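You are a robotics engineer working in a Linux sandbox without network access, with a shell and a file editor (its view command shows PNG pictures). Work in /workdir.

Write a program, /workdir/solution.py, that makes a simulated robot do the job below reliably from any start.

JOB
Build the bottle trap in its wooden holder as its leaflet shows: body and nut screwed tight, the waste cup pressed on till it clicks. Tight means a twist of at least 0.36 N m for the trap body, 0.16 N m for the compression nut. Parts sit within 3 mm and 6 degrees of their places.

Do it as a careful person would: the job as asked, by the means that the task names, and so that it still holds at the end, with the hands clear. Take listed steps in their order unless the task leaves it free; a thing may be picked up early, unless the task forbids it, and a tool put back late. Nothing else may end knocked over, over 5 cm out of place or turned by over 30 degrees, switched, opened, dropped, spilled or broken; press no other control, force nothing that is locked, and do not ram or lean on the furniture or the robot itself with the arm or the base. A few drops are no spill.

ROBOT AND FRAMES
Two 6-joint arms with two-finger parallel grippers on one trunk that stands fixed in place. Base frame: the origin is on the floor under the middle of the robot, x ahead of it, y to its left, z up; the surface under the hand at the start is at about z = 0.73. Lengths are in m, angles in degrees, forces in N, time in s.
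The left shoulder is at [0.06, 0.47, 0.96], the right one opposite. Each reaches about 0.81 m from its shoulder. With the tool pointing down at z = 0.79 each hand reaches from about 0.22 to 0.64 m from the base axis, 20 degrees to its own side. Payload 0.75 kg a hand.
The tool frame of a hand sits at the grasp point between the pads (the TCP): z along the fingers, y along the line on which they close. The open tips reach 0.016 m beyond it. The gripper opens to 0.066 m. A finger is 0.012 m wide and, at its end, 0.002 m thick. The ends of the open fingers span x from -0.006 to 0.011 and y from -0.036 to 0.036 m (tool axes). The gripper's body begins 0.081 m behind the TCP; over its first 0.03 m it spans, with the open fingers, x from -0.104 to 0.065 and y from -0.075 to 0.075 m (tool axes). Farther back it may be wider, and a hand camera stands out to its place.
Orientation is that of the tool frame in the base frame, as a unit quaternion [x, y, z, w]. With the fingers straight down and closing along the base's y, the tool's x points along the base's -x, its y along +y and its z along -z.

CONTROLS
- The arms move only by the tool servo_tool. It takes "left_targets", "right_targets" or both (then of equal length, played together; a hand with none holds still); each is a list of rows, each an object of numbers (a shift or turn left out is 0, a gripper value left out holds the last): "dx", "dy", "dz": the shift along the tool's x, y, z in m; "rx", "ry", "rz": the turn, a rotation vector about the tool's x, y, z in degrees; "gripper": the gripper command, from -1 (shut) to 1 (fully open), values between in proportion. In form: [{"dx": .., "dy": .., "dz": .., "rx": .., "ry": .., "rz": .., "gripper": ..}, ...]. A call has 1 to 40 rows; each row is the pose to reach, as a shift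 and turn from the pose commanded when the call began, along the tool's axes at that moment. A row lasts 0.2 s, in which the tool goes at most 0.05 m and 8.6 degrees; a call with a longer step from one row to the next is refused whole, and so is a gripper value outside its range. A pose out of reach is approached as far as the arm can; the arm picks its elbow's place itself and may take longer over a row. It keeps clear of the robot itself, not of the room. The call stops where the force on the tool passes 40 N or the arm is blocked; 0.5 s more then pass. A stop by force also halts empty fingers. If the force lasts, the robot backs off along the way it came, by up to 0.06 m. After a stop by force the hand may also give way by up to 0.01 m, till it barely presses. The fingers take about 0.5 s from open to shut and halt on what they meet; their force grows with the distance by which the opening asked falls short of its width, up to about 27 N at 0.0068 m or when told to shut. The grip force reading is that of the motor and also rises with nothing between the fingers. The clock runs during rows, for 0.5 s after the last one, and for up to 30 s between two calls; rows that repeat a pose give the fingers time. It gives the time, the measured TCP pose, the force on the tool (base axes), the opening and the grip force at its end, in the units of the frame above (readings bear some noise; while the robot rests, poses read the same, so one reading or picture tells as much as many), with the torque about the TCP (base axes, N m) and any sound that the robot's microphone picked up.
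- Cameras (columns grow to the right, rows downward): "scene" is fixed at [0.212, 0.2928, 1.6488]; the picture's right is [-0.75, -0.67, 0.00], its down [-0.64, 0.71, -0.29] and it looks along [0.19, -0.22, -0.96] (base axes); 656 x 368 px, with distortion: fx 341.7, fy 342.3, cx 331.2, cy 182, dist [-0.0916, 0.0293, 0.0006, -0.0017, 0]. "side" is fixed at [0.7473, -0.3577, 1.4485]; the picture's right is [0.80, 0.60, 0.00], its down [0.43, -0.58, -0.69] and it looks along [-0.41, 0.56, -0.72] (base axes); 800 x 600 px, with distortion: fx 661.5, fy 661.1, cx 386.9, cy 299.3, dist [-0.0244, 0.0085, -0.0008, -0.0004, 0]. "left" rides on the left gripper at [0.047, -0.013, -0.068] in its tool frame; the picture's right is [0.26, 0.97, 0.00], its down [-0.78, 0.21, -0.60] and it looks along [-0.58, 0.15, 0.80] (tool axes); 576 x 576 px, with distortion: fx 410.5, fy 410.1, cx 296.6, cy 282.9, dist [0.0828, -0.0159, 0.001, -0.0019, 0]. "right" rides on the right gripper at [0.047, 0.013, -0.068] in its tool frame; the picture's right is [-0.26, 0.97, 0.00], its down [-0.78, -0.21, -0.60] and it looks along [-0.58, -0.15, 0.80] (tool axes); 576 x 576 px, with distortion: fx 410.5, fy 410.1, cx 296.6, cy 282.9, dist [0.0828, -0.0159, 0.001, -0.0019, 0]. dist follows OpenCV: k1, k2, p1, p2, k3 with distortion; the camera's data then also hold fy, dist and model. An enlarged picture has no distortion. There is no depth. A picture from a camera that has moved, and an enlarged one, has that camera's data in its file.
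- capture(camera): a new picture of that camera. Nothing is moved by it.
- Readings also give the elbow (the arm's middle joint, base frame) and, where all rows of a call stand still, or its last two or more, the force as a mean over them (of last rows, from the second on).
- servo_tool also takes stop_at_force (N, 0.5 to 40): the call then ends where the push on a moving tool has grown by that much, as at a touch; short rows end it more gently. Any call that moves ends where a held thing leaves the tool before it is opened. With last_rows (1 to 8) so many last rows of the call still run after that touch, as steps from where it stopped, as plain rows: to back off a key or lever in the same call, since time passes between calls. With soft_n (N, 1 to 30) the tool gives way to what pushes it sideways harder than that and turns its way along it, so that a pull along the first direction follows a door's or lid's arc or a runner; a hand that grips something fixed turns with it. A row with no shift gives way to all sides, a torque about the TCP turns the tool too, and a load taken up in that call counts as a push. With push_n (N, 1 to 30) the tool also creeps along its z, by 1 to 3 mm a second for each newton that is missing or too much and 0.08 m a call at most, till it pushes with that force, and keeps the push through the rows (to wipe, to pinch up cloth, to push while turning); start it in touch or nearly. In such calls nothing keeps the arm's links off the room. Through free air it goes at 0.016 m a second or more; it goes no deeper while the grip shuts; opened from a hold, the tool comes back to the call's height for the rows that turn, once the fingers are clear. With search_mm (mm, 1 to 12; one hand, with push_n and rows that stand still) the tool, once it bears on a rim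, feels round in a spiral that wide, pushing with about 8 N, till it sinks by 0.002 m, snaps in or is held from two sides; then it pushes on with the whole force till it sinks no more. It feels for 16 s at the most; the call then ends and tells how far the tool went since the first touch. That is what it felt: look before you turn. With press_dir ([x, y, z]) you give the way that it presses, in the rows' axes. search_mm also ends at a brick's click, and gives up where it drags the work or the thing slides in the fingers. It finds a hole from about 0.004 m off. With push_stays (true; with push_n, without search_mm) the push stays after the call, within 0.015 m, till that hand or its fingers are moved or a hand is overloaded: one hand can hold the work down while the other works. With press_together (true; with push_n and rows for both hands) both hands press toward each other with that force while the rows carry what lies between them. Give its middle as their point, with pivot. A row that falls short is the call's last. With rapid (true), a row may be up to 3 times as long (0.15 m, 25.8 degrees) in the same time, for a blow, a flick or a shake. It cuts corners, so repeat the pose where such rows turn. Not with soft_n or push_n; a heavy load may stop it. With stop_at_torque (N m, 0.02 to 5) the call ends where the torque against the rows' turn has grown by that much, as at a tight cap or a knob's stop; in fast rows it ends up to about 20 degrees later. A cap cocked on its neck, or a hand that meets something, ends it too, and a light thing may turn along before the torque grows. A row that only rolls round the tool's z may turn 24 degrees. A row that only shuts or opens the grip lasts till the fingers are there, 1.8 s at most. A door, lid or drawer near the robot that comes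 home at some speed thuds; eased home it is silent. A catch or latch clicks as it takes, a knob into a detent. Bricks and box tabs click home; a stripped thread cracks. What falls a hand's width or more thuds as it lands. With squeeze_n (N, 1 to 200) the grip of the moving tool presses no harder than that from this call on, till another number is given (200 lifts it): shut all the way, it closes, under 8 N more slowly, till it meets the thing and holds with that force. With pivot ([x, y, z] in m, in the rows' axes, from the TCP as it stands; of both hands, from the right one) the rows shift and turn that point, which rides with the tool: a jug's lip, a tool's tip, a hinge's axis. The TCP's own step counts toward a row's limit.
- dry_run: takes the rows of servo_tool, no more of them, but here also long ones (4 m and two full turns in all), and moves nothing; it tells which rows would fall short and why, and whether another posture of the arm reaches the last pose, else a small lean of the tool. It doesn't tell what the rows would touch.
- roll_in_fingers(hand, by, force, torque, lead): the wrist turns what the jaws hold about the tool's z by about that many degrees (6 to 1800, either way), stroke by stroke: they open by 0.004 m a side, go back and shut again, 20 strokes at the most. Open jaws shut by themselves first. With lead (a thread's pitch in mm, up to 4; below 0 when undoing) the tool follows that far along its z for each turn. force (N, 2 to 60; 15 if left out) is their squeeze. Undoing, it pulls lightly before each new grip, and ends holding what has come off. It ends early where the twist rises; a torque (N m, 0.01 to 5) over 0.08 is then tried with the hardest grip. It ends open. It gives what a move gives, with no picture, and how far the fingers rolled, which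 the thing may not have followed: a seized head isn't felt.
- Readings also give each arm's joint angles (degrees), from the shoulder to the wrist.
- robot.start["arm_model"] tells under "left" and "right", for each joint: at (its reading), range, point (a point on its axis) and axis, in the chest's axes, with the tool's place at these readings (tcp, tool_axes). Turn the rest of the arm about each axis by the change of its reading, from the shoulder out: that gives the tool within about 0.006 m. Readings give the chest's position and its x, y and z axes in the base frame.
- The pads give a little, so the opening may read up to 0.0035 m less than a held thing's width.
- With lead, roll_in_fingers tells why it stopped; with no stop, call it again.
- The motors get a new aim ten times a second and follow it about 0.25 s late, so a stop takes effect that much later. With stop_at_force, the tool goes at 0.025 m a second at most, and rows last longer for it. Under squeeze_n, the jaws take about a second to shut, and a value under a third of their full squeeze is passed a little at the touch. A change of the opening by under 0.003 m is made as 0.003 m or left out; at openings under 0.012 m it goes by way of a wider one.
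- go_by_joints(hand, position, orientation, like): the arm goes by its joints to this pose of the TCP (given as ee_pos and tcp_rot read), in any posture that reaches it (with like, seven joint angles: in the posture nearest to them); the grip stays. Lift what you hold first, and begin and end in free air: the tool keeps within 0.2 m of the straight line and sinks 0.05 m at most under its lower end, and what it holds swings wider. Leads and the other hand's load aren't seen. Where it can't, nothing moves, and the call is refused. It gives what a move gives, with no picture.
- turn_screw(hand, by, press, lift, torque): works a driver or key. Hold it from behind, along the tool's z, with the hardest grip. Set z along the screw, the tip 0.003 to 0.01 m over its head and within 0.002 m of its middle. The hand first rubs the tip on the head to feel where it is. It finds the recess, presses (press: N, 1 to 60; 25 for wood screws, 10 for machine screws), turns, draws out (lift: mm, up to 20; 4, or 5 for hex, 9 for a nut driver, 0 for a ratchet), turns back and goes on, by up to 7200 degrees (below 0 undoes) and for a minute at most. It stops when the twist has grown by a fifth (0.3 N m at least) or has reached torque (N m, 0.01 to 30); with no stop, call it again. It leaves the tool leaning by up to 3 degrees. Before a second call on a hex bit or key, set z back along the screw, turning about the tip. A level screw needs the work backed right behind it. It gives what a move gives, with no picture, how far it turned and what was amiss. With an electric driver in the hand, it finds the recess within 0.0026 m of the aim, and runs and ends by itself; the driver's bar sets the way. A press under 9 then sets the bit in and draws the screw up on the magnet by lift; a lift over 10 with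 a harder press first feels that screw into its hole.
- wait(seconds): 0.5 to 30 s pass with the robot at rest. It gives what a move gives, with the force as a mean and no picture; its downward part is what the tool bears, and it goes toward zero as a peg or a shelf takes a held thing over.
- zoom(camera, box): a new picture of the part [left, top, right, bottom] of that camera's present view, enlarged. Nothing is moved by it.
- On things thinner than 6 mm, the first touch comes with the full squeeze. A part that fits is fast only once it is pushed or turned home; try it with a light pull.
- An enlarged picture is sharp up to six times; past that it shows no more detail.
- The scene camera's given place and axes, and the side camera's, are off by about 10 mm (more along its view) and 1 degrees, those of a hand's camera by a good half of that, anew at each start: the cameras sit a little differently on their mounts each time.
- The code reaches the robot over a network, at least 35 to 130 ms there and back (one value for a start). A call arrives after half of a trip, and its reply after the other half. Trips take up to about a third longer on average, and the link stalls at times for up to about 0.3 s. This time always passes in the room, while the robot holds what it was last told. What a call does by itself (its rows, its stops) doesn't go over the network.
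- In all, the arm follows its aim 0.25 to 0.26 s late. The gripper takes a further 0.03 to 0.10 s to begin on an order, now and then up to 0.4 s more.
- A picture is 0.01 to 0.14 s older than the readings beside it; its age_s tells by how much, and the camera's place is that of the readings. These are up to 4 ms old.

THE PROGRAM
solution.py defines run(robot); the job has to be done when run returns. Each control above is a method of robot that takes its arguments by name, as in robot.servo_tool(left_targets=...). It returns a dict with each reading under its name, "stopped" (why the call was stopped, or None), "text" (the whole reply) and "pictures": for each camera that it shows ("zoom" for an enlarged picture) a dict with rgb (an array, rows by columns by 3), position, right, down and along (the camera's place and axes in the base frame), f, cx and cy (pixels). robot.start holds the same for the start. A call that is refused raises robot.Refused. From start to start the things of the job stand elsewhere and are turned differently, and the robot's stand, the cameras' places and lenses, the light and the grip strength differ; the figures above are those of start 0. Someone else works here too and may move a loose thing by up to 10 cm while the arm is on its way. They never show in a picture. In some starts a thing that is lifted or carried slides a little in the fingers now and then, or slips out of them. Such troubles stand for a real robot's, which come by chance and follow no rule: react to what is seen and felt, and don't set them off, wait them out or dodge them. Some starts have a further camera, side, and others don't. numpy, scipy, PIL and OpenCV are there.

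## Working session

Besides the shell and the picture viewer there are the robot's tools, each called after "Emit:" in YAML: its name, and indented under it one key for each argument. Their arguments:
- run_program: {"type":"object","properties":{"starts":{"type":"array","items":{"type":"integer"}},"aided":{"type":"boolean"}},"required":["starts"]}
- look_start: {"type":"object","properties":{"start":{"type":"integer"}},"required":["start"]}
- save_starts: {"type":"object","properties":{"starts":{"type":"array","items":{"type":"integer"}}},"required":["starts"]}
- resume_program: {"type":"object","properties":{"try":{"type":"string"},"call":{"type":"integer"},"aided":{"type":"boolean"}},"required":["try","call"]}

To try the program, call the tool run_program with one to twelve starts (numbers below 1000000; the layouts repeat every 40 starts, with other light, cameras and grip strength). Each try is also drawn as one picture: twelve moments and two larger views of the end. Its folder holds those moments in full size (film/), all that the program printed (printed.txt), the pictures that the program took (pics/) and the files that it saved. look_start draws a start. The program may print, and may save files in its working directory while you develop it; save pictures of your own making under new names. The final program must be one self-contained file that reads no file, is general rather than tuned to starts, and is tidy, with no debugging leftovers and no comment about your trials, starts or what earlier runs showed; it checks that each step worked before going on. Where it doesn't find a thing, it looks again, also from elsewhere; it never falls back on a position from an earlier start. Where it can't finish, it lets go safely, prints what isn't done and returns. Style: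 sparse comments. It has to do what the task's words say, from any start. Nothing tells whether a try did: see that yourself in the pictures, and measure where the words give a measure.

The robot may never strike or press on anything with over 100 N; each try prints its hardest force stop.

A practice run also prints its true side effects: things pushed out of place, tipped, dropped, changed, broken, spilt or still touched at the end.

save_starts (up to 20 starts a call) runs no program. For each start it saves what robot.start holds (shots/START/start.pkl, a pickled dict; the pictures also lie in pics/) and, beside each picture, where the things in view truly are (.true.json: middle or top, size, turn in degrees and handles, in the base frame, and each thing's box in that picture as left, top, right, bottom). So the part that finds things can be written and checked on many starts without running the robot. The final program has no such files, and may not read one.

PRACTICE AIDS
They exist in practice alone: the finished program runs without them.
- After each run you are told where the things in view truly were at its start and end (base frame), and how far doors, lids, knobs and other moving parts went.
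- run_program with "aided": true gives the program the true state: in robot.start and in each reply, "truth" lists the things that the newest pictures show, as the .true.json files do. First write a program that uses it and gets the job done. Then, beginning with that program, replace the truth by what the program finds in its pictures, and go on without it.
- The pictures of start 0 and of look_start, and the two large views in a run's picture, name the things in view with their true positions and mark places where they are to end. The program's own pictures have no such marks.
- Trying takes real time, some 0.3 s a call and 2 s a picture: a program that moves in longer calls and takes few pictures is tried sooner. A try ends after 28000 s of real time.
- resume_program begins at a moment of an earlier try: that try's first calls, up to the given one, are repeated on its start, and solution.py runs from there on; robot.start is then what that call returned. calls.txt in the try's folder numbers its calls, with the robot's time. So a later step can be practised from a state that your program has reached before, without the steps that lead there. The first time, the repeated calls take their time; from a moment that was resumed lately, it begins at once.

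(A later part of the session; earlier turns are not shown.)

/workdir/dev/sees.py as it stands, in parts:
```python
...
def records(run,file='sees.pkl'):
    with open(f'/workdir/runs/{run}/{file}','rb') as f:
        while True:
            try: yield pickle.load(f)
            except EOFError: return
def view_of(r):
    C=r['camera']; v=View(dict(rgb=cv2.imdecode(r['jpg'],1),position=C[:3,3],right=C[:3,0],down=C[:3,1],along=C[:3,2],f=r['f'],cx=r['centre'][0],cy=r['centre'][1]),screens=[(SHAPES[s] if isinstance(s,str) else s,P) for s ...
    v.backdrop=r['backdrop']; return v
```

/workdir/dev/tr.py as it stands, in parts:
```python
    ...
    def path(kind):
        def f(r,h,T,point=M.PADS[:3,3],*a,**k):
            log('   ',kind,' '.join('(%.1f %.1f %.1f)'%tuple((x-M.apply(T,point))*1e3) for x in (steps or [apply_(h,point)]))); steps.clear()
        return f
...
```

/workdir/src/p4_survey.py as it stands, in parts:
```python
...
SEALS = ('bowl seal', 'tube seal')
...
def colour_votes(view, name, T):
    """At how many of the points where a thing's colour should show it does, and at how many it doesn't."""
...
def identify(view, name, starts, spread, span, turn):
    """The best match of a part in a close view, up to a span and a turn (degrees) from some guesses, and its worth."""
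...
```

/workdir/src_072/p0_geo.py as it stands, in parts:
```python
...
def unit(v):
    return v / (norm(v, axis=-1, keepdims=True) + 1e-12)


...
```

```bash
cd /workdir; cat src/p6_job.py
```

```text
from p5_plan import *


# ---------------------------------------------------------------- handling

def spread_of(place, lean):
    return [place * MM] * 3 + [lean * DEG] * 2 + [1e-4]


def levelled(name, T):
    """Sets a part upright about its top if it leans too little for that to be measured well."""
    top = CORNERS[name][:, 2].max() * UP
    return T if lean_of(T) > 4 * DEG else shift(*apply(T, top)) @ spin(2, heading(T[:3, 0])) @ shift(*-top)


def cocked(name, T):
    """Guesses for a part that hangs aslant on a rim, given its level pose there."""
    rim = 0.8 * CORNERS[name][:, 1].max()
    return [T @ turn @ shift(rim) @ spin(1, -angle * DEG) @ shift(-rim - 1.5 * MM) @ inv(turn)
            for angle in (12, 27) for turn in TURNS[::4]]


def lying_anyhow(name, middle, offsets=(0,)):
    """Guesses for a part in any attitude at a point, or off it to the side toward which it leans."""
    return [shift(*middle + offset * unit(T[:3, 2] * [1, 1, 0]) - apply(T, MIDDLE[name])) @ T
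            for offset in offsets for poses in attitudes(name) for T in poses]


class Handler(Planner):
    """Looks at parts, picks them up and puts them down."""

    def __init__(self, robot):
        super().__init__(robot)
        self.moved = []
        self.berths = {hand: hand.joints_for(shift(0.2, 0.66 * hand.sign, 1.05) @ pointing(55 * DEG * hand.sign, 0, 0))
                       for hand in self.hands}

    def go(self, hand, goal, grip=None):
        if goal is not self.berths[hand]:
            self.park(but=hand)
        hand.trim = np.zeros(6)
        hand.follow(self.route(hand, goal, max(hand.width, grip or 0)), grip)

    def parked(self, hand):
        return np.abs(hand.q - self.berths[hand]).max() < 5 * DEG

    def park(self, but=None):
        for hand, berth in self.berths.items():
            if hand is not but and not self.parked(hand):
                self.go(hand, berth)
                hand.sync()

    def calibrate(self, hand):
        """Learns an arm's errors from views of the holder in many postures."""
        holder, shape, spread = self.things['holder'], SHAPES['holder'], [0.01] * 3 + [0.04] * 3
        middle, shots = apply(holder, 16 * MM * UP), []
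        choice = self.vantages(hand, middle, (0.24, 0.3), (0, 53), 25, 80 * MM)
        q = choice[np.abs(choice - hand.q).sum(1).argmin()]
        tried = []
        while len(shots) < 9:
            if len(tried) > 15:
                raise Trouble('the %s camera does not find the holder' % hand.side)
            with suppress(Trouble):
                self.go(hand, q)
                hand.relax()
                view = hand.look(screens=self.around('holder', holder))
                found = fit(view, shape, search(view, shape, holder, spread, 0.02 if shots else 0.06).pose, spread)
                if found.score > 0.6:
                    shots.append((hand.q, view))
                    hand.sight(hand.q, view, found, holder)
                    hand.calibrate(loose=True)
            tried.append(q)
            if len(shots) > 2:
                choice = self.vantages(hand, middle, (0.16, 0.26), (0, 53), 65, 45 * MM)
            q = choice[np.min([norm((choice - old) * [2, 2, 1.5, 1, 1.5, 0.6], axis=1) for old in tried], 0).argmax()]
        hand.sightings = []
        for q, view in shots:
            expected = view.camera @ inv(hand.tool_at(q) @ hand.camera) @ holder
            hand.sight(q, view, fit(view, shape, expected, spread, (5, 3)), holder)
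        hand.find_mount([view for _, view in shots])
        hand.calibrate()

    def around(self, name, T):
        return [(SHAPES[other], place) for other, place in self.things.items()
                if other not in (name, 'leaflet') and norm(place[:3, 3] - T[:3, 3]) < 0.16]

    def see(self, hand, name, starts, spread, span, screens=None, turn=6, least=0.46):
        """Fits a part in a new picture of a hand's camera, from the first of some guesses that matches well."""
        middles = np.array([apply(T, MIDDLE[name]) for T in starts])
        view = hand.look(middles.mean(0), RADIUS[name] + span + norm(np.ptp(middles, axis=0)) / 2,
                         self.around(name, starts[0]) if screens is None else screens)
        T, worth = identify(view, name, starts, spread, span, turn)
        if worth < least:
            raise Trouble('the %s is not where it was' % name)
        return T, view

    def check_load(self, hand):
        """Measures how a part sits in the fingers."""
        name, place = hand.load
        hand.relax()
        pivots = [PADS @ spin(1, angle * DEG) @ inv(PADS) for angle in (0, 8, -8, 18, -18, 30, -30)]
        T, view = self.see(hand, name, [hand.tool @ pivot @ place for pivot in pivots], spread_of(2, 3), 5 * MM, [])
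        hand.load = name, inv(hand.tool) @ T
        return view

    def spot(self, hand, name, span):
        """Finds a resting part from close by; a loose one that is gone is forgotten."""
        T, stacked = self.things[name], self.stacked(name)
        spread = np.maximum(loose_spread(T, 2 * MM), [0, 0, 0, 0.02, 0.02, 0])
        spread[5] = 1e-4
        starts = [T] if stacked else [shift(z=z * span) @ T for z in (0, 0.6, -0.6)]
        if not stacked:
            del self.things[name]
        self.things[name] = levelled(name, self.see(hand, name, starts, spread, span)[0])
        return self.things[name]

    def watch(self, point, distances, slants, clear, across=None):
        """Brings a camera to one place after another from which it sees a point, and yields its hand.

        across: a direction that it should see from aside and a little from the front."""
        used = []
        for hand in 2 * sorted(self.hands, key=lambda hand: norm(hand.tool[:3, 3] - point)):
            choice = self.vantages(hand, point, distances, slants, 45, clear)
            eyes = (hand.tool_at(choice) @ hand.camera)[:, :3, 3]
            fresh = np.all([norm(eyes - eye, axis=1) > 0.07 for eye in used + [point]], 0)
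            if fresh.any():
                cost = norm((choice - hand.q) * [2, 2, 2, 1, 1, 0.5], axis=1)
                if across is not None:
                    cost += 20 * np.maximum(np.abs(unit(eyes - point) @ across - 0.3) - 0.25, 0)
                k = np.where(fresh, cost, np.inf).argmin()
                used.append(eyes[k])
                self.go(hand, choice[k], OPEN)
                hand.relax()
                yield hand

    def examine(self, name, starts, spread, span, least=0.46):
        """Measures a part from aside, from other sides if need be; one that isn't there is forgotten."""
        T = self.things[name] = starts[0]
        for hand in islice(self.watch(apply(T, MIDDLE[name]), np.array([0.125, 0.165]) + 2.5 * span,
                                      (28, 53) if self.stacked(name) else (38, 55), 17 * MM + span,
                                      T[:3, 0] if name == 'body' else None), 3):
            with suppress(Trouble):
                self.things[name] = levelled(name, self.see(hand, name, starts, spread, span, turn=42, least=least)[0])
                return
        del self.things[name]
        raise Trouble('the %s is not where it should be' % name)

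    def inspect(self, name):
        """Measures where a part is on the stack."""
        seat, T = SEATS[name], self.things[name]
        level = [shift(*self.seat(name, z)[:3, 3]) @ spin(2, heading(T[:3, 0]))
                 for z in np.linspace(seat.home, seat.mouth, int(seat.mouth - seat.home) // 4 + 2)]
        self.examine(name, [T] + level + cocked(name, level[-1]), spread_of(2, 4), 3 * MM)

    def make_out(self, name, starts):
        """Whether a lost part turns out to be near one of many guesses."""
        with suppress(Trouble):
            self.examine(name, starts, spread_of(4, 8), 20 * MM, 0.58)
            return True
        self.things.pop(name, None)
        return False

    def follow_up(self, name, views, least):
        """Looks closely at the places where some views may show a lost part, till it is found."""
        return any(self.make_out(name, [T] + lying_anyhow(name, apply(T, MIDDLE[name])))
                   for T in list(islice(self.leads(views, name, least), 3)))

    def seek(self, name):
        """Looks for a lost part: on the table, on the stack, and then with the hands' cameras all over."""
        self.park()
        if self.follow_up(name, self.scene(self.overview(0.46)), 0.36):
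            return
        if SEATS[name].on in self.fixed:
            self.things[name] = self.seat(name, SEATS[name].rest)
            with suppress(Trouble):
                return self.inspect(name)
            top = apply(self.seat(name, SEATS[name].mouth - 10), MIDDLE[name] * UP)
            if self.make_out(name, lying_anyhow(name, top, (0, 20 * MM, 40 * MM))):
                return
        for aside, x in product((0, 0.17, -0.17, 0.34, -0.34), (0.36, 0.58)):
            with suppress(Trouble):
                point = np.array([x, self.things['holder'][1, 3] + aside, TABLE])
                for hand in islice(self.watch(point, (0.3, 0.36), (0, 35), 70 * MM), 1):
                    if self.follow_up(name, [hand.look(screens=self.screens())], 0.42):
                        return

    def locate(self, name):
        """Brings the places of the loose things up to date."""
        self.park()
        self.survey()
        for part in PARTS:
            if part not in self.things:
                self.seek(part)
        if name not in self.things:
            raise Trouble('the %s is nowhere to be seen' % name)

    def take(self, name, hand, hold, grasp):
        """Closes the fingers on a part where it rests."""
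        self.failures.append(self.things[name] @ grasp)  # until it has worked
        self.go(hand, hand.joints_for(backed(self.things[name] @ grasp)), OPEN)
        for distance, span in ((15 * MM, 12 * MM), (10 * MM, 3 * MM)):
            hand.relax()
            T = self.spot(hand, name, span) @ grasp
            hand.line(backed(T, distance), grip=hold.opening)
        hand.settle(backed(T, 10 * MM), within=1.2 * MM)
        hand.line(backed(T, 3 * MM), 4 * MM)
        T = shift(z=-MM * (name in SEALS)) @ T
        hand.lower(shift(z=0.8 * MM) @ T)
        hand.settle(T, within=1.3 * MM, slack=2 * MM, tries=3)
        hand.lower(shift(z=MM) @ T, patience=1)
        hand.grip(0)
        if abs(hand.width - hold.width + 1.2 * MM) > min(4 * MM, hold.width / 2):
            raise Trouble('the fingers missed the %s' % name)
        self.failures.pop()

    def pick(self, name, hand, hold, grasp):
        self.take(name, hand, hold, grasp)
        way = self.things[name][:3, 2] if self.stacked(name) and lean_of(self.things[name]) < 40 * DEG else UP
        hand.load = name, inv(hand.tool) @ self.things.pop(name)
        hand.line(shift(*BACK * way) @ hand.tool, 8 * MM)
        self.check_load(hand)

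    def release(self, hand):
        if hand.load:
            self.things[hand.load[0]], hand.load = hand.tool @ hand.load[1], None
        hand.grip(min(hand.width + 14 * MM, OPEN))
        hand.line(backed(hand.tool), 8 * MM)

    def set_down(self, hand):
        name, place = hand.load
        if name != 'body':
            across = place[1 if abs(place[1, 2]) < 0.7 else 0, :3]
            place = place @ spin(2, heading(across) - np.pi / 2)
        T = self.station(hand, name, inv(place), min(hand.width + 14 * MM, OPEN)) @ inv(place)
        self.go(hand, hand.joints_for(shift(z=25 * MM) @ T))
        hand.line(shift(z=6 * MM) @ T, 6 * MM)
        hand.lower(T)
        self.release(hand)
        if not self.usual(name):
            del self.things[name]

    def movable(self):
        """The loose parts that haven't yet been moved aside twice."""
        return [part for part in PARTS if part in self.things and part not in self.fixed and self.moved.count(part) < 2]

    def move_aside(self, name):
        """Sets a part down in a better place, or else one that stands close to it."""
        def distance(part):
            return norm(apply(self.things[part], MIDDLE[part]) - apply(self.things[name], MIDDLE[name]))

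        near = [part for part in self.movable() if part != name and distance(part) < 0.13]
        for part in [name] + sorted(near, key=distance):
            self.moved.append(part)
            cost, hand, hold, grasp = self.any_grasp(part)
            if cost < np.inf:
                self.pick(part, hand, hold, grasp)
                return self.set_down(hand)
        del self.things[name]
        raise Trouble('no hand can take the %s' % name)

    def let_go(self):
        """Frees the hands after a step that failed."""
        for hand in self.hands:
            if hand.load:
                hand.grip(0)
                if hand.width < 1.2 * MM:
                    hand.load = None
                else:
                    with suppress(Trouble):
                        hand.line(shift(z=20 * MM) @ hand.tool, 8 * MM)
                        self.check_load(hand)
                    self.set_down(hand)
            elif not self.parked(hand):
                with suppress(Trouble):
                    self.release(hand)


# --------------------------------------------------------------------- job

class Builder(Handler):
    """Builds the trap part by part."""

    def prepare(self):
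        for hand, berth in self.berths.items():
            hand.follow(hand.paced(np.linspace(hand.q, berth)))
        self.first_survey()
        for hand in self.hands:
            self.calibrate(hand)

    def carry(self, name):
        """Takes a part from where it rests and sets it on the stack."""
        for relay in range(5):
            crowding = [part for part in self.movable() if part != name and self.in_the_way(part)]
            if name == 'bowl' and not crowding and not self.stacked(name):
                self.examine(name, [self.things[name]], spread_of(4, 2), 12 * MM)  # its hexagon shows only from aside
            cost, hand, hold, grasp = self.direct_grasp(name)
            if cost < 14 + 10 * relay and not crowding:
                self.pick(name, hand, hold, grasp)
                self.insert(hand)
                self.release(hand)
                return self.inspect(name)
            self.move_aside((crowding or [name])[0])
            self.locate(name)
        raise Trouble('no hand can bring the %s to its seat' % name)

    def insert(self, hand):
        name, place = hand.load
        seat = SEATS[name]
        turns = TURNS[::6] if name == 'bowl' else TURNS
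        cost = self.seat_costs(hand, name, turns @ inv(place))
        cost[1:] += OUTLET_AMISS * (name == 'body')
        if cost.min() == np.inf:
            raise Trouble('the %s sits badly in the fingers' % name)

        def tool(height):
            T = self.seat(name, height) @ turn @ inv(hand.load[1])
            return T, apply(hand.load[1], 21 * MM * UP * (name == 'nut'))

        turn = turns[cost.argmin()]
        self.go(hand, hand.joints_for(tool(seat.mouth + 25)[0]))
        for angle in (0, 4, -4, 0, 8, -8) if name == 'bowl' else (0, 0, 0, 0):
            turn = turns[cost.argmin()] @ spin(2, angle * DEG)
            self.check_load(hand)
            hand.line(tool(seat.mouth + 7)[0], 6 * MM)
            hand.settle(*tool(seat.mouth + 6))
            if (self.hover if name in SEALS else self.feel_in)(hand, tool, seat):
                return
            hand.line(tool(seat.mouth + 15)[0], 6 * MM)
        raise Trouble('the %s does not go in' % name)

    def feel_in(self, hand, tool, seat):
        if hand.lower(*tool(seat.mouth - 4), patience=9, feel=0.6 * MM) > 1.5 * MM:
            return False
        hand.lower(*tool(min(seat.rest + 5, seat.mouth - 4)), step=5 * MM, patience=6, feel=0.6 * MM)
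        return hand.lower(*tool(seat.rest + 0.5)) < 2.5 * MM

    def hover(self, hand, tool, seat):
        """Centres a seal just over its neck, by pictures that show both, so that it can drop on."""
        for attempt in range(6):
            view = self.check_load(hand)
            neck = self.things[seat.on]
            view.screens += [(SHAPES[hand.load[0]], hand.tool @ hand.load[1])] + self.around(seat.on, neck)
            found = fit(view, SHAPES[seat.on], neck, spread_of(0.8, 0.3))
            if found.score > 0.5:
                self.things[seat.on] = levelled(seat.on, found.pose)
            miss = hand.miss(*tool(seat.mouth + 4))
            if abs(miss[2]) < 2 * MM and norm(miss[:2]) < (0.55 + 0.07 * attempt) * MM:
                return True
            hand.settle(*tool(seat.mouth + 4), within=0.45 * MM, slack=1.5 * MM, tries=4)
        return False

    def seating(self, name):
        """A part's height on the thing that it goes onto and how far it is off the axis (mm), and its tilt (degrees)."""
        T = inv(self.things[SEATS[name].on]) @ self.things[name]
        return T[2, 3] / MM, norm(apply(T, MIDDLE[name] * UP)[:2]) / MM, lean_of(T) / DEG

    def started(self, name):
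        """Whether a part has entered its seat."""
        seat, (height, aside, tilt) = SEATS[name], self.seating(name)
        if name in SEALS:
            highest = height + SHAPES[name][0].outline[0, 0] / MM * np.sin(tilt * DEG)
            return aside < 4 if highest < seat.mouth - 1.5 else aside < 2 and tilt < 11
        return height < seat.rest + 3.5 and aside < 5 and tilt < 8

    def home(self, name):
        height, aside, tilt = self.seating(name)
        return abs(height - SEATS[name].home) < 2.3 and aside < 4 and tilt < (13 if name in SEALS else 5)

    def screw(self, name, hold, travel, free, step, torque, allowed=True):
        """Turns a part clockwise, stroke by stroke, till it resists with a torque. Returns the torque reached."""
        hand, grasp, angle = self.stroke(name, hold, min(27, round(travel / (10 * DEG))), allowed)
        self.take(name, hand, hold, grasp)
        T, centre = self.things[name] @ grasp, self.things[name][:3, 3]
        while True:
            gone, reached = hand.wind(shift(z=-0.5 * MM) @ T, centre, angle, free, step, torque)
            self.things[name], travel, free = screwed(self.things[name], centre, gone), travel - gone, free - gone
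            if reached > torque or travel < 25 * DEG:
                self.release(hand)
                return reached
            hand.grip(hold.opening)
            T = shift(z=-LEAD * gone / (2 * np.pi)) @ T
            hand.follow(hand.joints_for(screwed(T, centre, np.r_[np.arange(gone, 0, -7 * DEG), 0])))
            hand.settle(T, within=MM, tries=4)
            hand.grip(0)

    def tighten(self, name):
        """Runs a part down its thread, then draws it up in small steps, the body by its wide barrel."""
        first, last, aim, enough = (NECK, BARREL, 0.58, 0.48) if name == 'body' else (KNURL, KNURL, 0.38, 0.3)
        free = min((self.seating(name)[0] - SEATS[name].home - 0.8) * MM / LEAD * 360, 820) * DEG
        reached = self.screw(name, first, 1100 * DEG, free, 4 * DEG, 0.25)
        self.inspect(name)
        if reached < 0.25 or not self.home(name):
            raise Trouble('the %s does not run down its thread' % name)
        beside_outlet = np.abs(last.poses[..., 0, 1]) < 0.4
        if self.screw(name, last, 30 * DEG, 0, 2.5 * DEG, aim, beside_outlet | (name == 'nut')) < enough:
            raise Trouble('the %s is not tight' % name)

    def reach_onto(self, name, hold, askew=0, but=()):
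        """Sets the fingertips just over a part of the stack. askew: a cost for each way to turn them."""
        T = shift(*apply(self.things[name], hold.height * UP) - hold.height * UP)
        cost, hand, _, grasp = self.best_grasp(name, T, hold, [askew + (hold.pitches[:, None] / (20 * DEG)) ** 2] * 2, but)
        if cost == np.inf:
            raise Trouble('no hand reaches the %s' % name)
        T = T @ grasp
        self.go(hand, hand.joints_for(shift(z=25 * MM) @ T), hold.width)
        hand.line(shift(z=5 * MM) @ T, 6 * MM)
        hand.settle(shift(z=4 * MM) @ T)
        return hand, T

    def slide_down(self, name):
        """Pushes a seal down its neck with a fingertip on either side, one of them where it is highest."""
        seat, hold = SEATS[name], STRADDLES[name]
        askew = 40 * np.abs(hold.poses[..., :2, 0] @ self.things[name][:2, 2])
        hand, T = self.reach_onto(seat.on, hold, askew, [name])
        depth = hold.height - (seat.home + 2) * MM - CORNERS[name][:, 2].max()
        if hand.lower(shift(z=-6 * MM) @ T, patience=6, feel=0.8 * MM) < 2 * MM:
            hand.lower(shift(z=-depth) @ T, step=4 * MM)
        hand.grip(hand.width + 6 * MM)
        hand.line(shift(z=25 * MM) @ T, 8 * MM)

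    def clicked(self):
        return any(word in hand.sounds for hand in self.hands for word in ('snap', 'click'))

    def press_home(self, name):
        """Presses on the hub of the cup, harder and harder, till it clicks."""
        if self.clicked():
            return
        hand, T = self.reach_onto(name, POKE)
        hand.lower(shift(z=-12 * MM) @ T, step=5 * MM)
        hand.lower(shift(z=-20 * MM) @ T, patience=2)
        for force in range(3, 30, 2):
            if hand.bear_down(T, force) > 33 or self.clicked():
                break
        hand.relax()
        hand.line(shift(z=25 * MM) @ T, 8 * MM)
        if not self.clicked():
            raise Trouble('the %s has not clicked' % name)

    def fit_part(self, name):
        if self.stacked(name):
            self.inspect(name)
        else:
            self.locate(name)
        if not self.started(name):
            self.carry(name)
            if not self.started(name):
                raise Trouble('the %s has missed its seat' % name)
        finish = {'body': self.tighten, 'nut': self.tighten, 'cup': self.press_home}.get(name)
        if finish or (name in SEALS and not self.home(name)):
            (finish or self.slide_down)(name)
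            self.inspect(name)
        if not self.home(name):
            raise Trouble('the %s is not home' % name)
        self.fixed.append(name)
        self.failures = []
        for hand in self.hands:
            hand.sounds = ''

    def persist(self, tries, step, *args):
        """Tries a step till it works, freeing the hands after each failure."""
        for attempt in range(tries):
            try:
                if attempt:
                    self.let_go()
                step(*args)
                return True
            except (Trouble, self.robot.Refused) as trouble:
                print('Trouble:', trouble)
        return False


def run(robot):
    job = Builder(robot)
    if job.persist(3, job.prepare) and all(job.persist(10, job.fit_part, name) for name in PARTS):
        print('The trap is built.')
    else:
        print('Not fitted:', ', '.join(name for name in PARTS if name not in job.fixed))
    job.persist(2, job.let_go)
    job.persist(2, job.park)
```

```bash
cd /workdir; cat dev/ed.py dev/tr.py dev/full.py R.sh D.sh L.sh m.py dev/over.py; python m.py 400 076_41:8,11,15,28
```

```text
def sub(f,a,b,n=1):
    s=open(f).read(); assert s.count(a)>=1,(f,a); assert n!=1 or s.count(a)==1,(f,a,s.count(a)); open(f,'w').write(s.replace(a,b))
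def cut(f,a,b,new):
    s=open(f).read(); i=s.index(a); j=s.index(b,i) if b else len(s); open(f,'w').write(s[:i]+new+s[j:])
P0,P1,P2,P3,P4,P5,P6=['/workdir/src/p%d_%s.py'%x for x in enumerate('geo vision arm hand survey plan job'.split())]
"""Development tracing: logs and annotated pictures."""
import sys,time,pickle,inspect as _i; sys.path[:0]=['/workdir/dev','/workdir/src','/workdir']
import numpy as np, cv2
np.set_printoptions(precision=1,suppress=True,linewidth=170)
LOG=[None]; CNT=[0]; T0=time.process_time()
def log(*a):
    if LOG[0] is None: LOG[0]=open('log.txt','w')
    print(*a,file=LOG[0],flush=True)
def install(M):
    MM,DEG,inv=M.MM,M.DEG,M.inv
    def f6(T): d=M.untwist(T); return np.r_[d[:3]*1e3,d[3:]/DEG]
    def draw(v,shape,T,tag):
        k=1.25; im=cv2.resize(v.rgb[...,::-1],None,fx=k,fy=k,interpolation=cv2.INTER_CUBIC)
        for x,y in (v.pixels(v.outline(shape,T)[0])+0.5)*k-0.5: cv2.circle(im,(int(x*16),int(y*16)),14,(0,255,0),-1,cv2.LINE_AA,4)
        CNT[0]+=1; cv2.imwrite('d%03d_%s.jpg'%(CNT[0],tag.replace(' ','_')),im); return CNT[0]
    depth=[0]
    def wrap(cls,name,after=None,before=None):
        if not hasattr(cls,name): return
        f=getattr(cls,name)
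        def g(s,*a,**k):
            if before: before(s,*a,**k)
            try: r=f(s,*a,**k)
            except M.Trouble as e:
                if not getattr(e,'told',0): log('   !! %s: %s'%(name,e)); e.told=1
                raise
            if after: after(r,s,*a,**k)
            return r
        setattr(cls,name,g)
    fits=[]; fit0=M.fit
    def fit(views,shape,T,spread,reaches=(12,5,3)):
        r=fit0(views,shape,T,spread,reaches); fits.append((views,shape,r)); del fits[:-900]; return r
    for m in list(sys.modules.values()):
        if getattr(m,'fit',None) is fit0: m.fit=fit
    B=M.Builder; see0=B.see
    def keep(v,name,caller,starts,a,T):
        names={id(sh):n for n,sh in M.SHAPES.items()}
        pickle.dump(dict(jpg=cv2.imencode('.jpg',v.rgb,[cv2.IMWRITE_JPEG_QUALITY,97])[1],camera=v.camera,f=v.f,centre=v.centre,backdrop=v.backdrop,screens=[(names.get(id(sh),sh),P) for sh,P in v.screens],name=name,caller=caller,starts=starts,args=a[:2],T=T,n=CNT[0]+1),open('sees.pkl','ab'))
    fit1=fit
    def hover_fit(views,shape,T,*a,**k):
        r=fit1(views,shape,T,*a,**k)
        if sys._getframe(1).f_code.co_name=='hover': log('   neck d',f6(inv(T)@r.pose),'top',M.apply(r.pose,[0,0,shape[0].top])*1e3,'%.2f %d'%(r.score,r.count),'#%d'%draw(views,shape,r.pose,'neck'))
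        return r
    M.fit=hover_fit
    def see(s,hand,name,starts,*a,**k):
        fits.clear(); caller=sys._getframe(1).f_code.co_name
        try: r=see0(s,hand,name,starts,*a,**k)
        except M.Trouble as e:
            v,sh,f=max(fits,key=lambda x:x[2].score); keep(v,name,caller,starts,a,None); log('  see FAIL',caller,name,'%.2f %d'%(f.score,f.count),'#%d'%draw(v,sh,f.pose,'fail_'+name)); raise
        f=[x[2] for x in fits if x[2].pose is r[0]]; f=f[0] if f else fits[-1][2]
        keep(r[1],name,caller,starts,a,r[0])
        log('  see',caller,name,'d',f6(inv(starts[0])@r[0]),'at',r[0][:3,3]*1e3,'lean %.1f'%(M.lean_of(r[0])/DEG),'%.2f %d sh %.2f'%(f.score,f.count,f.share),'#%d'%draw(r[1],M.SHAPES[name],r[0],caller+'_'+name),'col %d/%d'%M.colour_votes(r[1],name,r[0])); return r
    B.see=see
    now=lambda s:'t=%.0f c=%d'%(max(h.reply['time_s'] for h in s.hands),getattr(s.robot,'calls',0))
    def desc(T): return 'lean %.0f'%(180-M.lean_of(T)/DEG)
    wrap(B,'check_load',after=lambda r,s,h,*a,**k:log('   load w %.1f'%(h.width*1e3),h.load[1][:3,3]*1e3,'yaw %.1f'%(M.heading((h.tool@h.load[1])[:3,0])/DEG)))
    wrap(B,'insert',before=lambda s,h:log('insert',h.load[0],now(s)))
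    wrap(B,'set_down',before=lambda s,h:log('set down',h.load[0],now(s)))
    wrap(B,'inspect',after=lambda r,s,n,*a,**k:log('  inspect',n,np.array(s.seating(n)),now(s)))
    wrap(B,'fit_part',after=lambda r,s,n:ck(n,s))
    wrap(B,'prepare',after=lambda r,s:ck('cal',s))
    wrap(B,'let_go',before=lambda s:(ck('trouble%d'%s.robot.calls,s),log('let go',[h.load and h.load[0] for h in s.hands])))
    wrap(B,'seek',before=lambda s,n:log('seek',n,now(s)),after=lambda r,s,n:log('  sought',n,n in s.things,now(s)))
    wrap(M.Hand,'bear_down',after=lambda r,h,T,f:log('    bear',f,'%.1f'%r,h.miss(T,M.TIPS)*1e3))
    wrap(B,'slip_on',after=lambda r,s,h,tool,seat:log('  slip_on',r,h.miss(*tool(seat.mouth))*1e3,'lean %.1f'%(M.lean_of(h.tool@h.load[1])/DEG),'tips %.1f'%((M.apply(h.tool,[[-.0005,0,.016],[.0078,0,.016]])[:,2].min()-(h.tool@h.load[1])[2,3])*1e3)))
    wrap(B,'stroke',after=lambda r,s,n,*a,**k:log('  stroke',n,r[0].side,'%.0f'%(r[2]/DEG)))
    wrap(B,'survey',after=lambda r,s:log('survey missing',set(M.PARTS)-set(r)-set(s.fixed),now(s)))
    def cal(r,s,h):
        res=np.array([f6(inv(p)@h.tool_at(q)@h.camera@inv(sn)@p) for q,sn,p,w in h.sightings])
        log('calibrated',h.side,'rms',np.round(np.sqrt((res**2).mean(0))*10),'/10 off',h.error[:6]/DEG,'stand',h.error[9:12]*1e3,'%.1f'%(h.error[14]/DEG),'cam',h.error[15:18]*1e3,now(s))
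    wrap(B,'calibrate',after=cal)
    wrap(B,'take',before=lambda s,n,h,hold,g:log('take',n,h.side,'w %.0f'%(hold.width*1e3),desc(s.things[n]@g),h.joints_for(s.things[n]@g)/DEG,now(s)))
    H=M.Hand; steps=[]
    def steer(r,h,T,p,*a,**k): steps.append(apply_(h,p))
    apply_=lambda h,p:M.apply(h.tool,p)
    wrap(H,'steer',after=steer)
    def path(kind):
        def f(r,h,T,point=M.PADS[:3,3],*a,**k):
            log('   ',kind,' '.join('(%.1f %.1f %.1f)'%tuple((x-M.apply(T,point))*1e3) for x in (steps or [apply_(h,point)]))); steps.clear()
        return f
    wrap(H,'settle',after=path('settle')); wrap(H,'lower',after=path('lower'))
    tw=[]
    def twist(r,h): tw.append('%.2f'%r)
    wrap(H,'twist',after=twist)
    def wind(r,h,*a,**k): log('    wind',np.array(r[0]/DEG),'torques',' '.join(tw),'w %.1f'%(h.width*1e3),'F',np.array(h.reply[h.side+'_wrist_force'])); tw.clear()
    wrap(H,'wind',after=wind)
    wrap(H,'grip',after=lambda r,h,w,*a,**k:log('    grip %.1f -> %.1f %.0fN'%(w*1e3,h.width*1e3,h.reply[h.side+'_gripper_force'])))
    known=('arm_model','stopped','text','time_s','pictures','truth','chest position','chest axes')
    def read(r,h,reply):
        extra={k:v for k,v in reply.items() if k not in known and not k.startswith(('stops so','stopped in')) and not k.startswith(('left_','right_')) and 'joints allow' not in k}
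        if extra or reply['stopped']: log('    reply',reply['stopped'],extra)
    wrap(M.Arm,'read',after=read)
    send0=M.Arm.send
    def send(h,aims,grip=None):
        q0,a0=h.q.copy(),h.aim.copy(); f=sys._getframe(1); names=[]
        while f and len(names)<4:
            if f.f_code.co_name!='g': names.append(f.f_code.co_name)
            f=f.f_back
        send0(h,aims,grip)
        pickle.dump(dict(side=h.side,q0=q0,a0=a0,aims=np.array(aims),q=h.q.copy(),trim=np.array(h.trim),load=h.load and h.load[0],w=h.width,by=names,F=h.reply[h.side+'_wrist_force'],Tq=h.reply[h.side+'_torque']),open('moves.pkl','ab'))
    M.Arm.send=send
class Counted:
    def __init__(s,r): s.r=r; s.calls=0
    def __getattr__(s,k):
        f=getattr(s.r,k)
        if k in('start','Refused'): return f
        def g(**a): s.calls+=1; return f(**a)
        return g
def ck(name,b):
    r=b.robot; b.robot=None
    for h in b.hands: h.robot=None
    pickle.dump(b,open(name+'.pkl','wb')); b.robot=r
    for h in b.hands: h.robot=r
    log('checkpoint',name,'call',r.calls)
def load(path,robot):
    b=pickle.load(open(path,'rb')); b.robot=robot; b.__dict__.setdefault('failures',[]); b.__dict__.setdefault('moved',[])
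    for h in b.hands: h.robot=robot
    return b

NAMES={'trap bowl':'bowl','trap body':'body','inlet tube':'tube','compression nut':'nut','waste cup':'cup','basket strainer':'strainer'}
def truth(b,*names):
    r=b.robot.capture(camera='scene')
    for t in r.get('truth',[]):
        if NAMES.get(t['name'],t['name']) in names: log('   TRUE',t['name'],t['centre'],'yaw',t['yaw'],'tilt',t['tilt'],t['foot_top_z'])
import sys; sys.path[:0]=['/workdir/dev','/workdir/src']
import tr, p6_job as M
def run(robot):
    tr.install(M); M.run(tr.Counted(robot))
#!/bin/bash
# R.sh RUN CKPT COUNT TRIES : writes a resuming solution.py and tells the call
c=$(grep "^checkpoint $2 call" runs/$1/log.txt | tail -1 | awk '{print $NF}')
t=0; [[ "$2" == trouble* ]] && t=1
sed "s#CKPT#$1/$2#; s/CALL/$c/; s/TROUBLE/$t/; s/COUNT/${3:-8}/; s/TRIES/${4:-4}/" dev/res.py > solution.py; echo call $c
#!/bin/bash
c=$(grep "^checkpoint $2 call" runs/$1/log.txt | tail -1 | awk '{print $NF}')
sed "s#CKPT#$1/$2#; s/CALL/$c/; s/SEED/$3/; s/NAMES/'$4'.split(',')/" dev/drop.py > solution.py; echo call $c
#!/bin/bash
# short view of a run's log
for d in runs/$1*; do echo "== $d"; grep -v "^    \|^  see [scie]\|^   neck\|^   load\|^checkpoint\|^survey missing set()\|^  stroke\|^insert\|^calibrated" $d/log.txt | cut -c1-${2:-150}; done
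import sys,glob,cv2
from util import mont
S=int(sys.argv[1]); ims=[];lab=[]
for a in sys.argv[2:]:
    run,ns=a.split(':')
    for n in eval('[%s]'%ns):
        f=glob.glob('runs/%s/d%03d_*.jpg'%(run.replace('_','_start'),n))[0]
        im=cv2.imread(f); k=S/max(im.shape[:2]); ims.append(cv2.resize(im,None,fx=k,fy=k,interpolation=cv2.INTER_AREA)); lab.append(f.split('/')[-1][:-4])
mont(ims,min(len(ims),1400//S),'v/a.png',labels=lab)
import sys; sys.path[:0]=['/workdir/dev','/workdir/src']
import tr, p6_job as M, pickle
from p6_job import *
def run(robot):
    tr.install(M); robot=tr.Counted(robot); done=set()
    rng=np.random.default_rng(int(robot.start['left_ee_pos'][0]*1e4))
    insert=Builder.insert
    def dropping(job,hand):
        name,place=hand.load
        if name in done: return insert(job,hand)
        done.add(name); seat=SEATS[name]
        cost=job.seat_costs(hand,name,TURNS@inv(place)); a=rng.uniform(0,6.3); r=rng.uniform(0.008,0.06)
        T=shift(r*np.cos(a),r*np.sin(a))@job.seat(name,seat.mouth+30)@TURNS[cost.argmin()]@inv(place)
        job.go(hand,hand.joints_for(T)); tr.log('DROP',name,'aside %.0f'%(r*1e3))
        hand.send([hand.aim]*3,OPEN); hand.line(backed(hand.tool,0.02)); tr.truth(job,name)
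        raise Trouble('scripted drop')
    Builder.insert=dropping
    M.run(robot)
```

View /workdir/v/a.png

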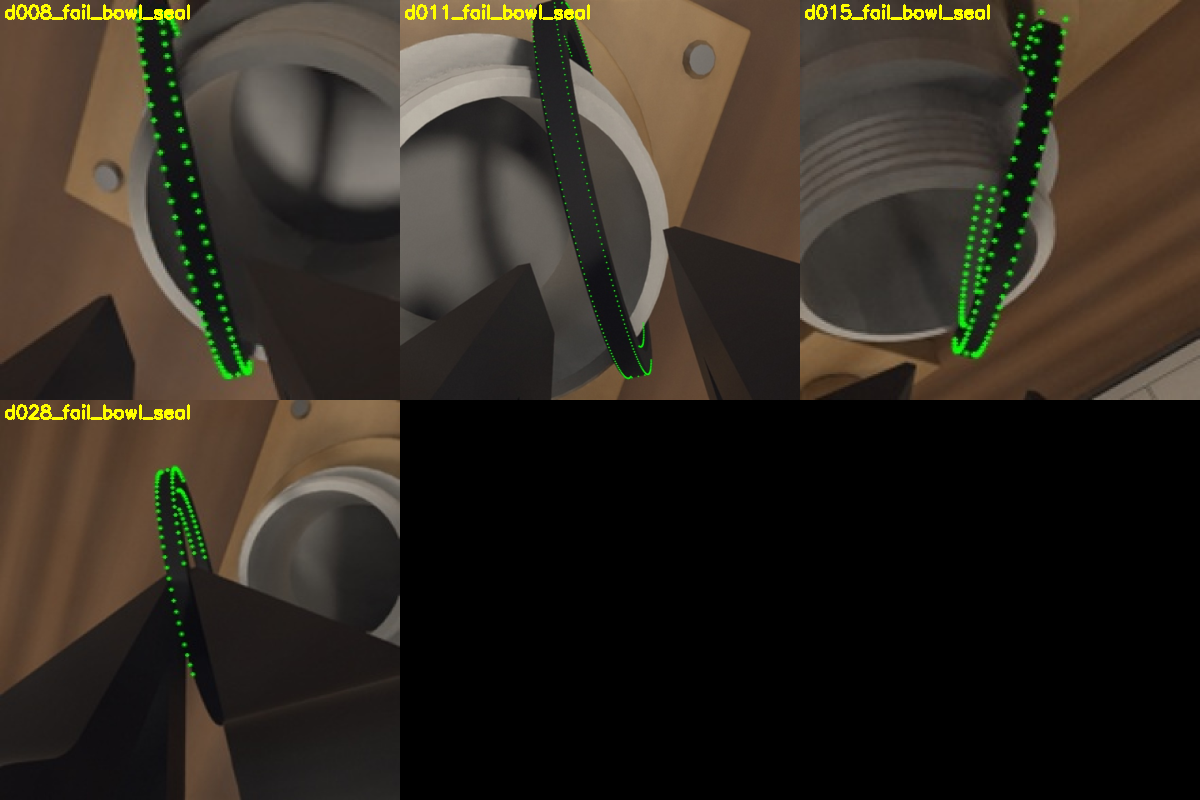

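```bash
cd /workdir; cut -c1-190 runs/076_start41/log.txt | head -90
```

```text
checkpoint trouble217 call 217
let go [None, 'bowl seal']
    grip 0.0 -> 0.0 26N
survey missing {'bowl seal'} t=354 c=233
seek bowl seal t=354 c=233
  see FAIL examine bowl seal 0.29 189 #1
  see FAIL examine bowl seal 0.29 174 #2
  see FAIL examine bowl seal 0.83 59 #3
  see FAIL examine bowl seal 0.77 108 #4
  see FAIL examine bowl seal 0.73 62 #5
   !! inspect: the bowl seal is not where it should be
  see examine bowl seal d [ 14.2  10.3  -6.3 -22.7  64.5  31.2] at [482.2 -67.3 782.2] lean 67.4 0.87 122 sh 0.50 #6 col 15/0
  sought bowl seal True t=408 c=268
take bowl seal right w 4 lean 23 [-46.5  44.5  70.9   8.7  43.2  74.7] t=408 c=268
  see spot bowl seal d [-1.4 -0.  -0.6 -0.3  1.2  0. ] at [481.3 -67.9 783.3] lean 68.6 0.58 263 sh 0.62 #7 col 13/3
  see FAIL spot bowl seal 0.64 82 #8
   !! take: the bowl seal is not where it was
checkpoint trouble274 call 274
let go [None, None]
    grip 30.3 -> 30.2 0N
  see examine bowl seal d [-0.1  0.3  0.3  0.3 -1.2 -0. ] at [481.3 -67.6 783.5] lean 67.4 0.57 273 sh 0.51 #9 col 15/0
  inspect bowl seal [45.  18.5 67.4] t=429 c=280
take bowl seal right w 4 lean 24 [-41.7  43.5  73.1  -9.4  40.9 -87.2] t=429 c=280
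  see spot bowl seal d [ 0.3 -0.4 -0.1 -0.1 -0.3  0. ] at [481.5 -67.9 783.3] lean 67.1 0.50 293 sh 0.70 #10 col 13/4
  see FAIL spot bowl seal 0.63 249 #11
   !! take: the bowl seal is not where it was
checkpoint trouble287 call 287
let go [None, None]
    grip 30.0 -> 30.0 0N
  see FAIL examine bowl seal 0.86 37 #12
  see examine bowl seal d [-0.4  0.1 -0.3 -0.5 -0.2  0. ] at [481.1 -68.1 783.5] lean 66.9 0.64 418 sh 0.71 #13 col 18/1
  inspect bowl seal [45.  18.  66.9] t=467 c=298
take bowl seal left w 4 lean 39 [ 56.7  55.7  54.6 -30.5  39.8  16. ] t=467 c=298
  see spot bowl seal d [-12.7  13.9  -1.1   0.2   1.2   0. ] at [467.7 -60.3 794.4] lean 68.2 0.58 234 sh 0.56 #14 col 9/2
  see FAIL spot bowl seal 0.42 67 #15
   !! take: the bowl seal is not where it was
checkpoint trouble304 call 304
let go [None, None]
    grip 30.0 -> 30.0 0N
  see FAIL examine bowl seal 0.86 39 #16
  see FAIL examine bowl seal 0.75 24 #17
  see FAIL examine bowl seal 0.56 172 #18
   !! inspect: the bowl seal is not where it should be
checkpoint trouble320 call 320
let go [None, None]
    grip 66.0 -> 66.0 0N
survey missing {'bowl seal'} t=529 c=337
seek bowl seal t=529 c=337
  see FAIL examine bowl seal 0.34 607 #19
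  see FAIL examine bowl seal 0.20 227 #20
  see FAIL examine bowl seal 0.35 609 #21
  see FAIL examine bowl seal 0.84 58 #22
  see FAIL examine bowl seal 0.80 53 #23
  see FAIL examine bowl seal 0.59 131 #24
   !! inspect: the bowl seal is not where it should be
  see examine bowl seal d [ 13.    8.9  -5.4 -22.5  64.4  31.1] at [481.  -68.6 783.1] lean 67.3 0.84 281 sh 0.96 #25 col 24/0
  sought bowl seal True t=617 c=380
take bowl seal right w 4 lean 38 [-57.   55.7  55.1  42.   67.3  46.4] t=617 c=380
  see spot bowl seal d [-0.1  0.4  0.9  0.1  0.4 -0. ] at [481.3 -67.8 783.6] lean 67.7 0.51 265 sh 0.64 #26 col 15/0
  see spot bowl seal d [-0.9 -0.2  0.   0.5 -0.2 -0. ] at [481.1 -68.2 784.5] lean 67.4 0.50 240 sh 0.60 #27 col 14/2
    settle (-0.4 0.5 -1.3)
    lower (-1.2 -0.2 1.4) (0.9 -0.0 1.0) (0.9 0.5 0.7) (-0.5 -0.1 -3.7)
    settle (0.5 0.9 -0.4)
    lower (0.5 0.9 -1.4)
    grip 0.0 -> 3.2 33N
  see FAIL check_load bowl seal 0.74 82 #28
   !! check_load: the bowl seal is not where it was
```

```bash
cd /workdir; cat dev/sees.py; cat t43.py; cat t52.py; cat e.py | head -20
```

```text
import sys,pickle,time; sys.path[:0]=['/workdir/dev','/workdir/src']
from p6_job import *
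from dbg import *
def records(run,file='sees.pkl'):
    with open(f'/workdir/runs/{run}/{file}','rb') as f:
        while True:
            try: yield pickle.load(f)
            except EOFError: return
def view_of(r):
    C=r['camera']; v=View(dict(rgb=cv2.imdecode(r['jpg'],1),position=C[:3,3],right=C[:3,0],down=C[:3,1],along=C[:3,2],f=r['f'],cx=r['centre'][0],cy=r['centre'][1]),screens=[(SHAPES[s] if isinstance(s,str) else s,P) for s,P in r['screens']])
    v.backdrop=r['backdrop']; return v
import sys,glob,time; sys.path[:0]=['dev','src']
from sees import *
names=sys.argv[1].split(',')
for d in sorted(glob.glob('runs/%s*/sees.pkl'%sys.argv[2])):
    run=d.split('/')[1]; o=[]
    for r in records(run):
        if r['name'] not in names or r['T'] is None: continue
        st=r['starts']; st=[st[0]]+[S for S in st[1:] if r['name']!='body' or r['caller']=='examine' or abs(heading((inv(st[0])@S)[:3,0]))<0.1]
        sp=np.array(r['args'][0],float); sp[5]=1e-4
        T,w=identify(view_of(r),r['name'],st,sp,r['args'][1],42 if r['caller'][:2] in('ex','in') else 6); d=f6(inv(r['T'])@T)
        o.append('%s %.2f %.1f %.0f/%.0f'%(r['caller'][:2],w,norm(d[:3]),heading((inv(st[0])@T)[:3,0])/DEG,heading((inv(st[0])@r['T'])[:3,0])/DEG))
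    if o: print(run,' | '.join(o))
import sys,glob,time; sys.path[:0]=['dev','src']
from sees import *
import tr
ims=[];labs=[]
for run,ns in (('075_start41',(17,18,19,20)),('075_start45',(15,16,19,20,25,26,37,39))):
    b=tr.load('runs/%s/bowl.pkl'%run,None)
    for r in records(run):
        if r['n'] not in ns: continue
        v=view_of(r); name=r['name']; t=time.time()
        old=identify(v,name,r['starts'],r['args'][0],r['args'][1],6)[1]
        starts=lying_anyhow(name,apply(b.seat(name,50),MIDDLE[name]*UP),(0,.02,.04))
        T,w=identify(v,name,starts,spread_of(4,8),20*MM,6)
        print(run,r['n'],'old %.2f new %.2f'%(old,w),'lean %.0f'%(lean_of(T)/DEG),(apply(T,MIDDLE[name])*1e3).round(1),len(starts),'%.1f s'%(time.time()-t))
        im=v.rgb[...,::-1].copy()
        for x,y in v.pixels(v.outline(SHAPES[name],T)[0]): cv2.circle(im,(int(x*16),int(y*16)),20,(0,255,0),-1,cv2.LINE_AA,4)
        ims.append(im); labs.append('%d %.2f'%(r['n'],w))
mont(ims,4,'v/a.png',0.55,labs)
import sys,re; sys.path[:0]=['dev']
from ed import *
cut(P6,"    def move_aside(","    def let_go(",'''    def movable(self):
        """The loose parts that haven't yet been moved aside twice."""
        return [part for part in PARTS if part in self.things and part not in self.fixed and self.moved.count(part) < 2]

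    def move_aside(self, name):
        """Sets a part down in a better place, or else one that stands close to it."""
        def distance(part):
            return norm(apply(self.things[part], MIDDLE[part]) - apply(self.things[name], MIDDLE[name]))

        near = [part for part in self.movable() if part != name and distance(part) < 0.13]
        for part in [name] + sorted(near, key=distance):
            self.moved.append(part)
            cost, hand, hold, grasp = self.any_grasp(part)
            if cost < np.inf:
                self.pick(part, hand, hold, grasp)
                return self.set_down(hand)
        del self.things[name]
        raise Trouble('no hand can take the %s' % name)
```

```bash
cd /workdir; cat > t53.py <<'E'
import sys,glob,time; sys.path[:0]=['dev','src']
from sees import *
import p4_survey as S
for run in sys.argv[1:]:
  for r in records(run):
    if r['name'] not in SEALS: continue
    v=view_of(r); name=r['name']; sp=np.array(r['args'][0],float)
    if len(r['starts'])>40: continue
    T,w=identify(v,name,r['starts'],sp,r['args'][1],6)
    f=fit(v,SHAPES[name],T,sp,(4,3))
    edge=abs(unit(v.eye-T[:3,3])@T[:3,2])
    print(run,r['n'],r['caller'],'was',r['T'] is not None,'worth %.2f score %.2f n %d sh %.2f cos %.2f'%(w,f.score,f.count,f.share,edge),colour_votes(v,name,T))
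E
python t53.py 076_start41
```

```text
076_start41 3 examine was False worth 0.00 score 0.57 n 141 sh 0.54 cos 0.70 (np.int64(1), np.int64(13))
076_start41 4 examine was False worth 0.00 score 0.75 n 106 sh 0.16 cos 0.86 (np.int64(0), np.int64(0))
076_start41 5 examine was False worth 0.00 score 0.76 n 46 sh 0.18 cos 0.86 (np.int64(0), np.int64(0))
076_start41 7 spot was True worth 0.60 score 0.60 n 264 sh 0.63 cos 0.07 (np.int64(13), np.int64(3))
076_start41 8 spot was False worth 0.00 score 0.65 n 83 sh 0.49 cos 0.06 (np.int64(9), np.int64(4))
076_start41 9 examine was True worth 0.58 score 0.59 n 273 sh 0.51 cos 0.17 (np.int64(15), np.int64(0))
076_start41 10 spot was True worth 0.00 score 0.52 n 292 sh 0.70 cos 0.09 (np.int64(12), np.int64(5))
076_start41 11 spot was False worth 0.00 score 0.65 n 244 sh 0.56 cos 0.11 (np.int64(9), np.int64(6))
076_start41 12 examine was False worth 0.00 score 0.63 n 103 sh 0.64 cos 0.06 (np.int64(10), np.int64(6))
076_start41 13 examine was True worth 0.63 score 0.64 n 418 sh 0.71 cos 0.27 (np.int64(18), np.int64(1))
076_start41 14 spot was True worth 0.00 score 0.58 n 225 sh 0.56 cos 0.06 (np.int64(7), np.int64(3))
076_start41 15 spot was False worth 0.00 score 0.31 n 73 sh 0.61 cos 0.02 (np.int64(9), np.int64(5))
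076_start41 16 examine was False worth 0.47 score 0.46 n 130 sh 0.75 cos 0.10 (np.int64(15), np.int64(3))
076_start41 17 examine was False worth 0.00 score 0.28 n 166 sh 0.64 cos 0.36 (np.int64(6), np.int64(8))
076_start41 18 examine was False worth 0.00 score 0.43 n 209 sh 0.79 cos 0.78 (np.int64(6), np.int64(14))
076_start41 22 examine was False worth 0.00 score 0.55 n 57 sh 0.22 cos 0.81 (np.int64(5), np.int64(7))
076_start41 23 examine was False worth 0.00 score 0.68 n 48 sh 0.19 cos 0.82 (np.int64(0), np.int64(0))
076_start41 24 examine was False worth 0.00 score 0.60 n 125 sh 0.48 cos 0.72 (np.int64(4), np.int64(10))
076_start41 26 spot was True worth 0.53 score 0.53 n 265 sh 0.64 cos 0.06 (np.int64(15), np.int64(0))
076_start41 27 spot was True worth 0.57 score 0.58 n 256 sh 0.62 cos 0.06 (np.int64(13), np.int64(3))
076_start41 28 check_load was False worth 0.65 score 0.66 n 85 sh 0.44 cos 0.11 (np.int64(10), np.int64(0))
```

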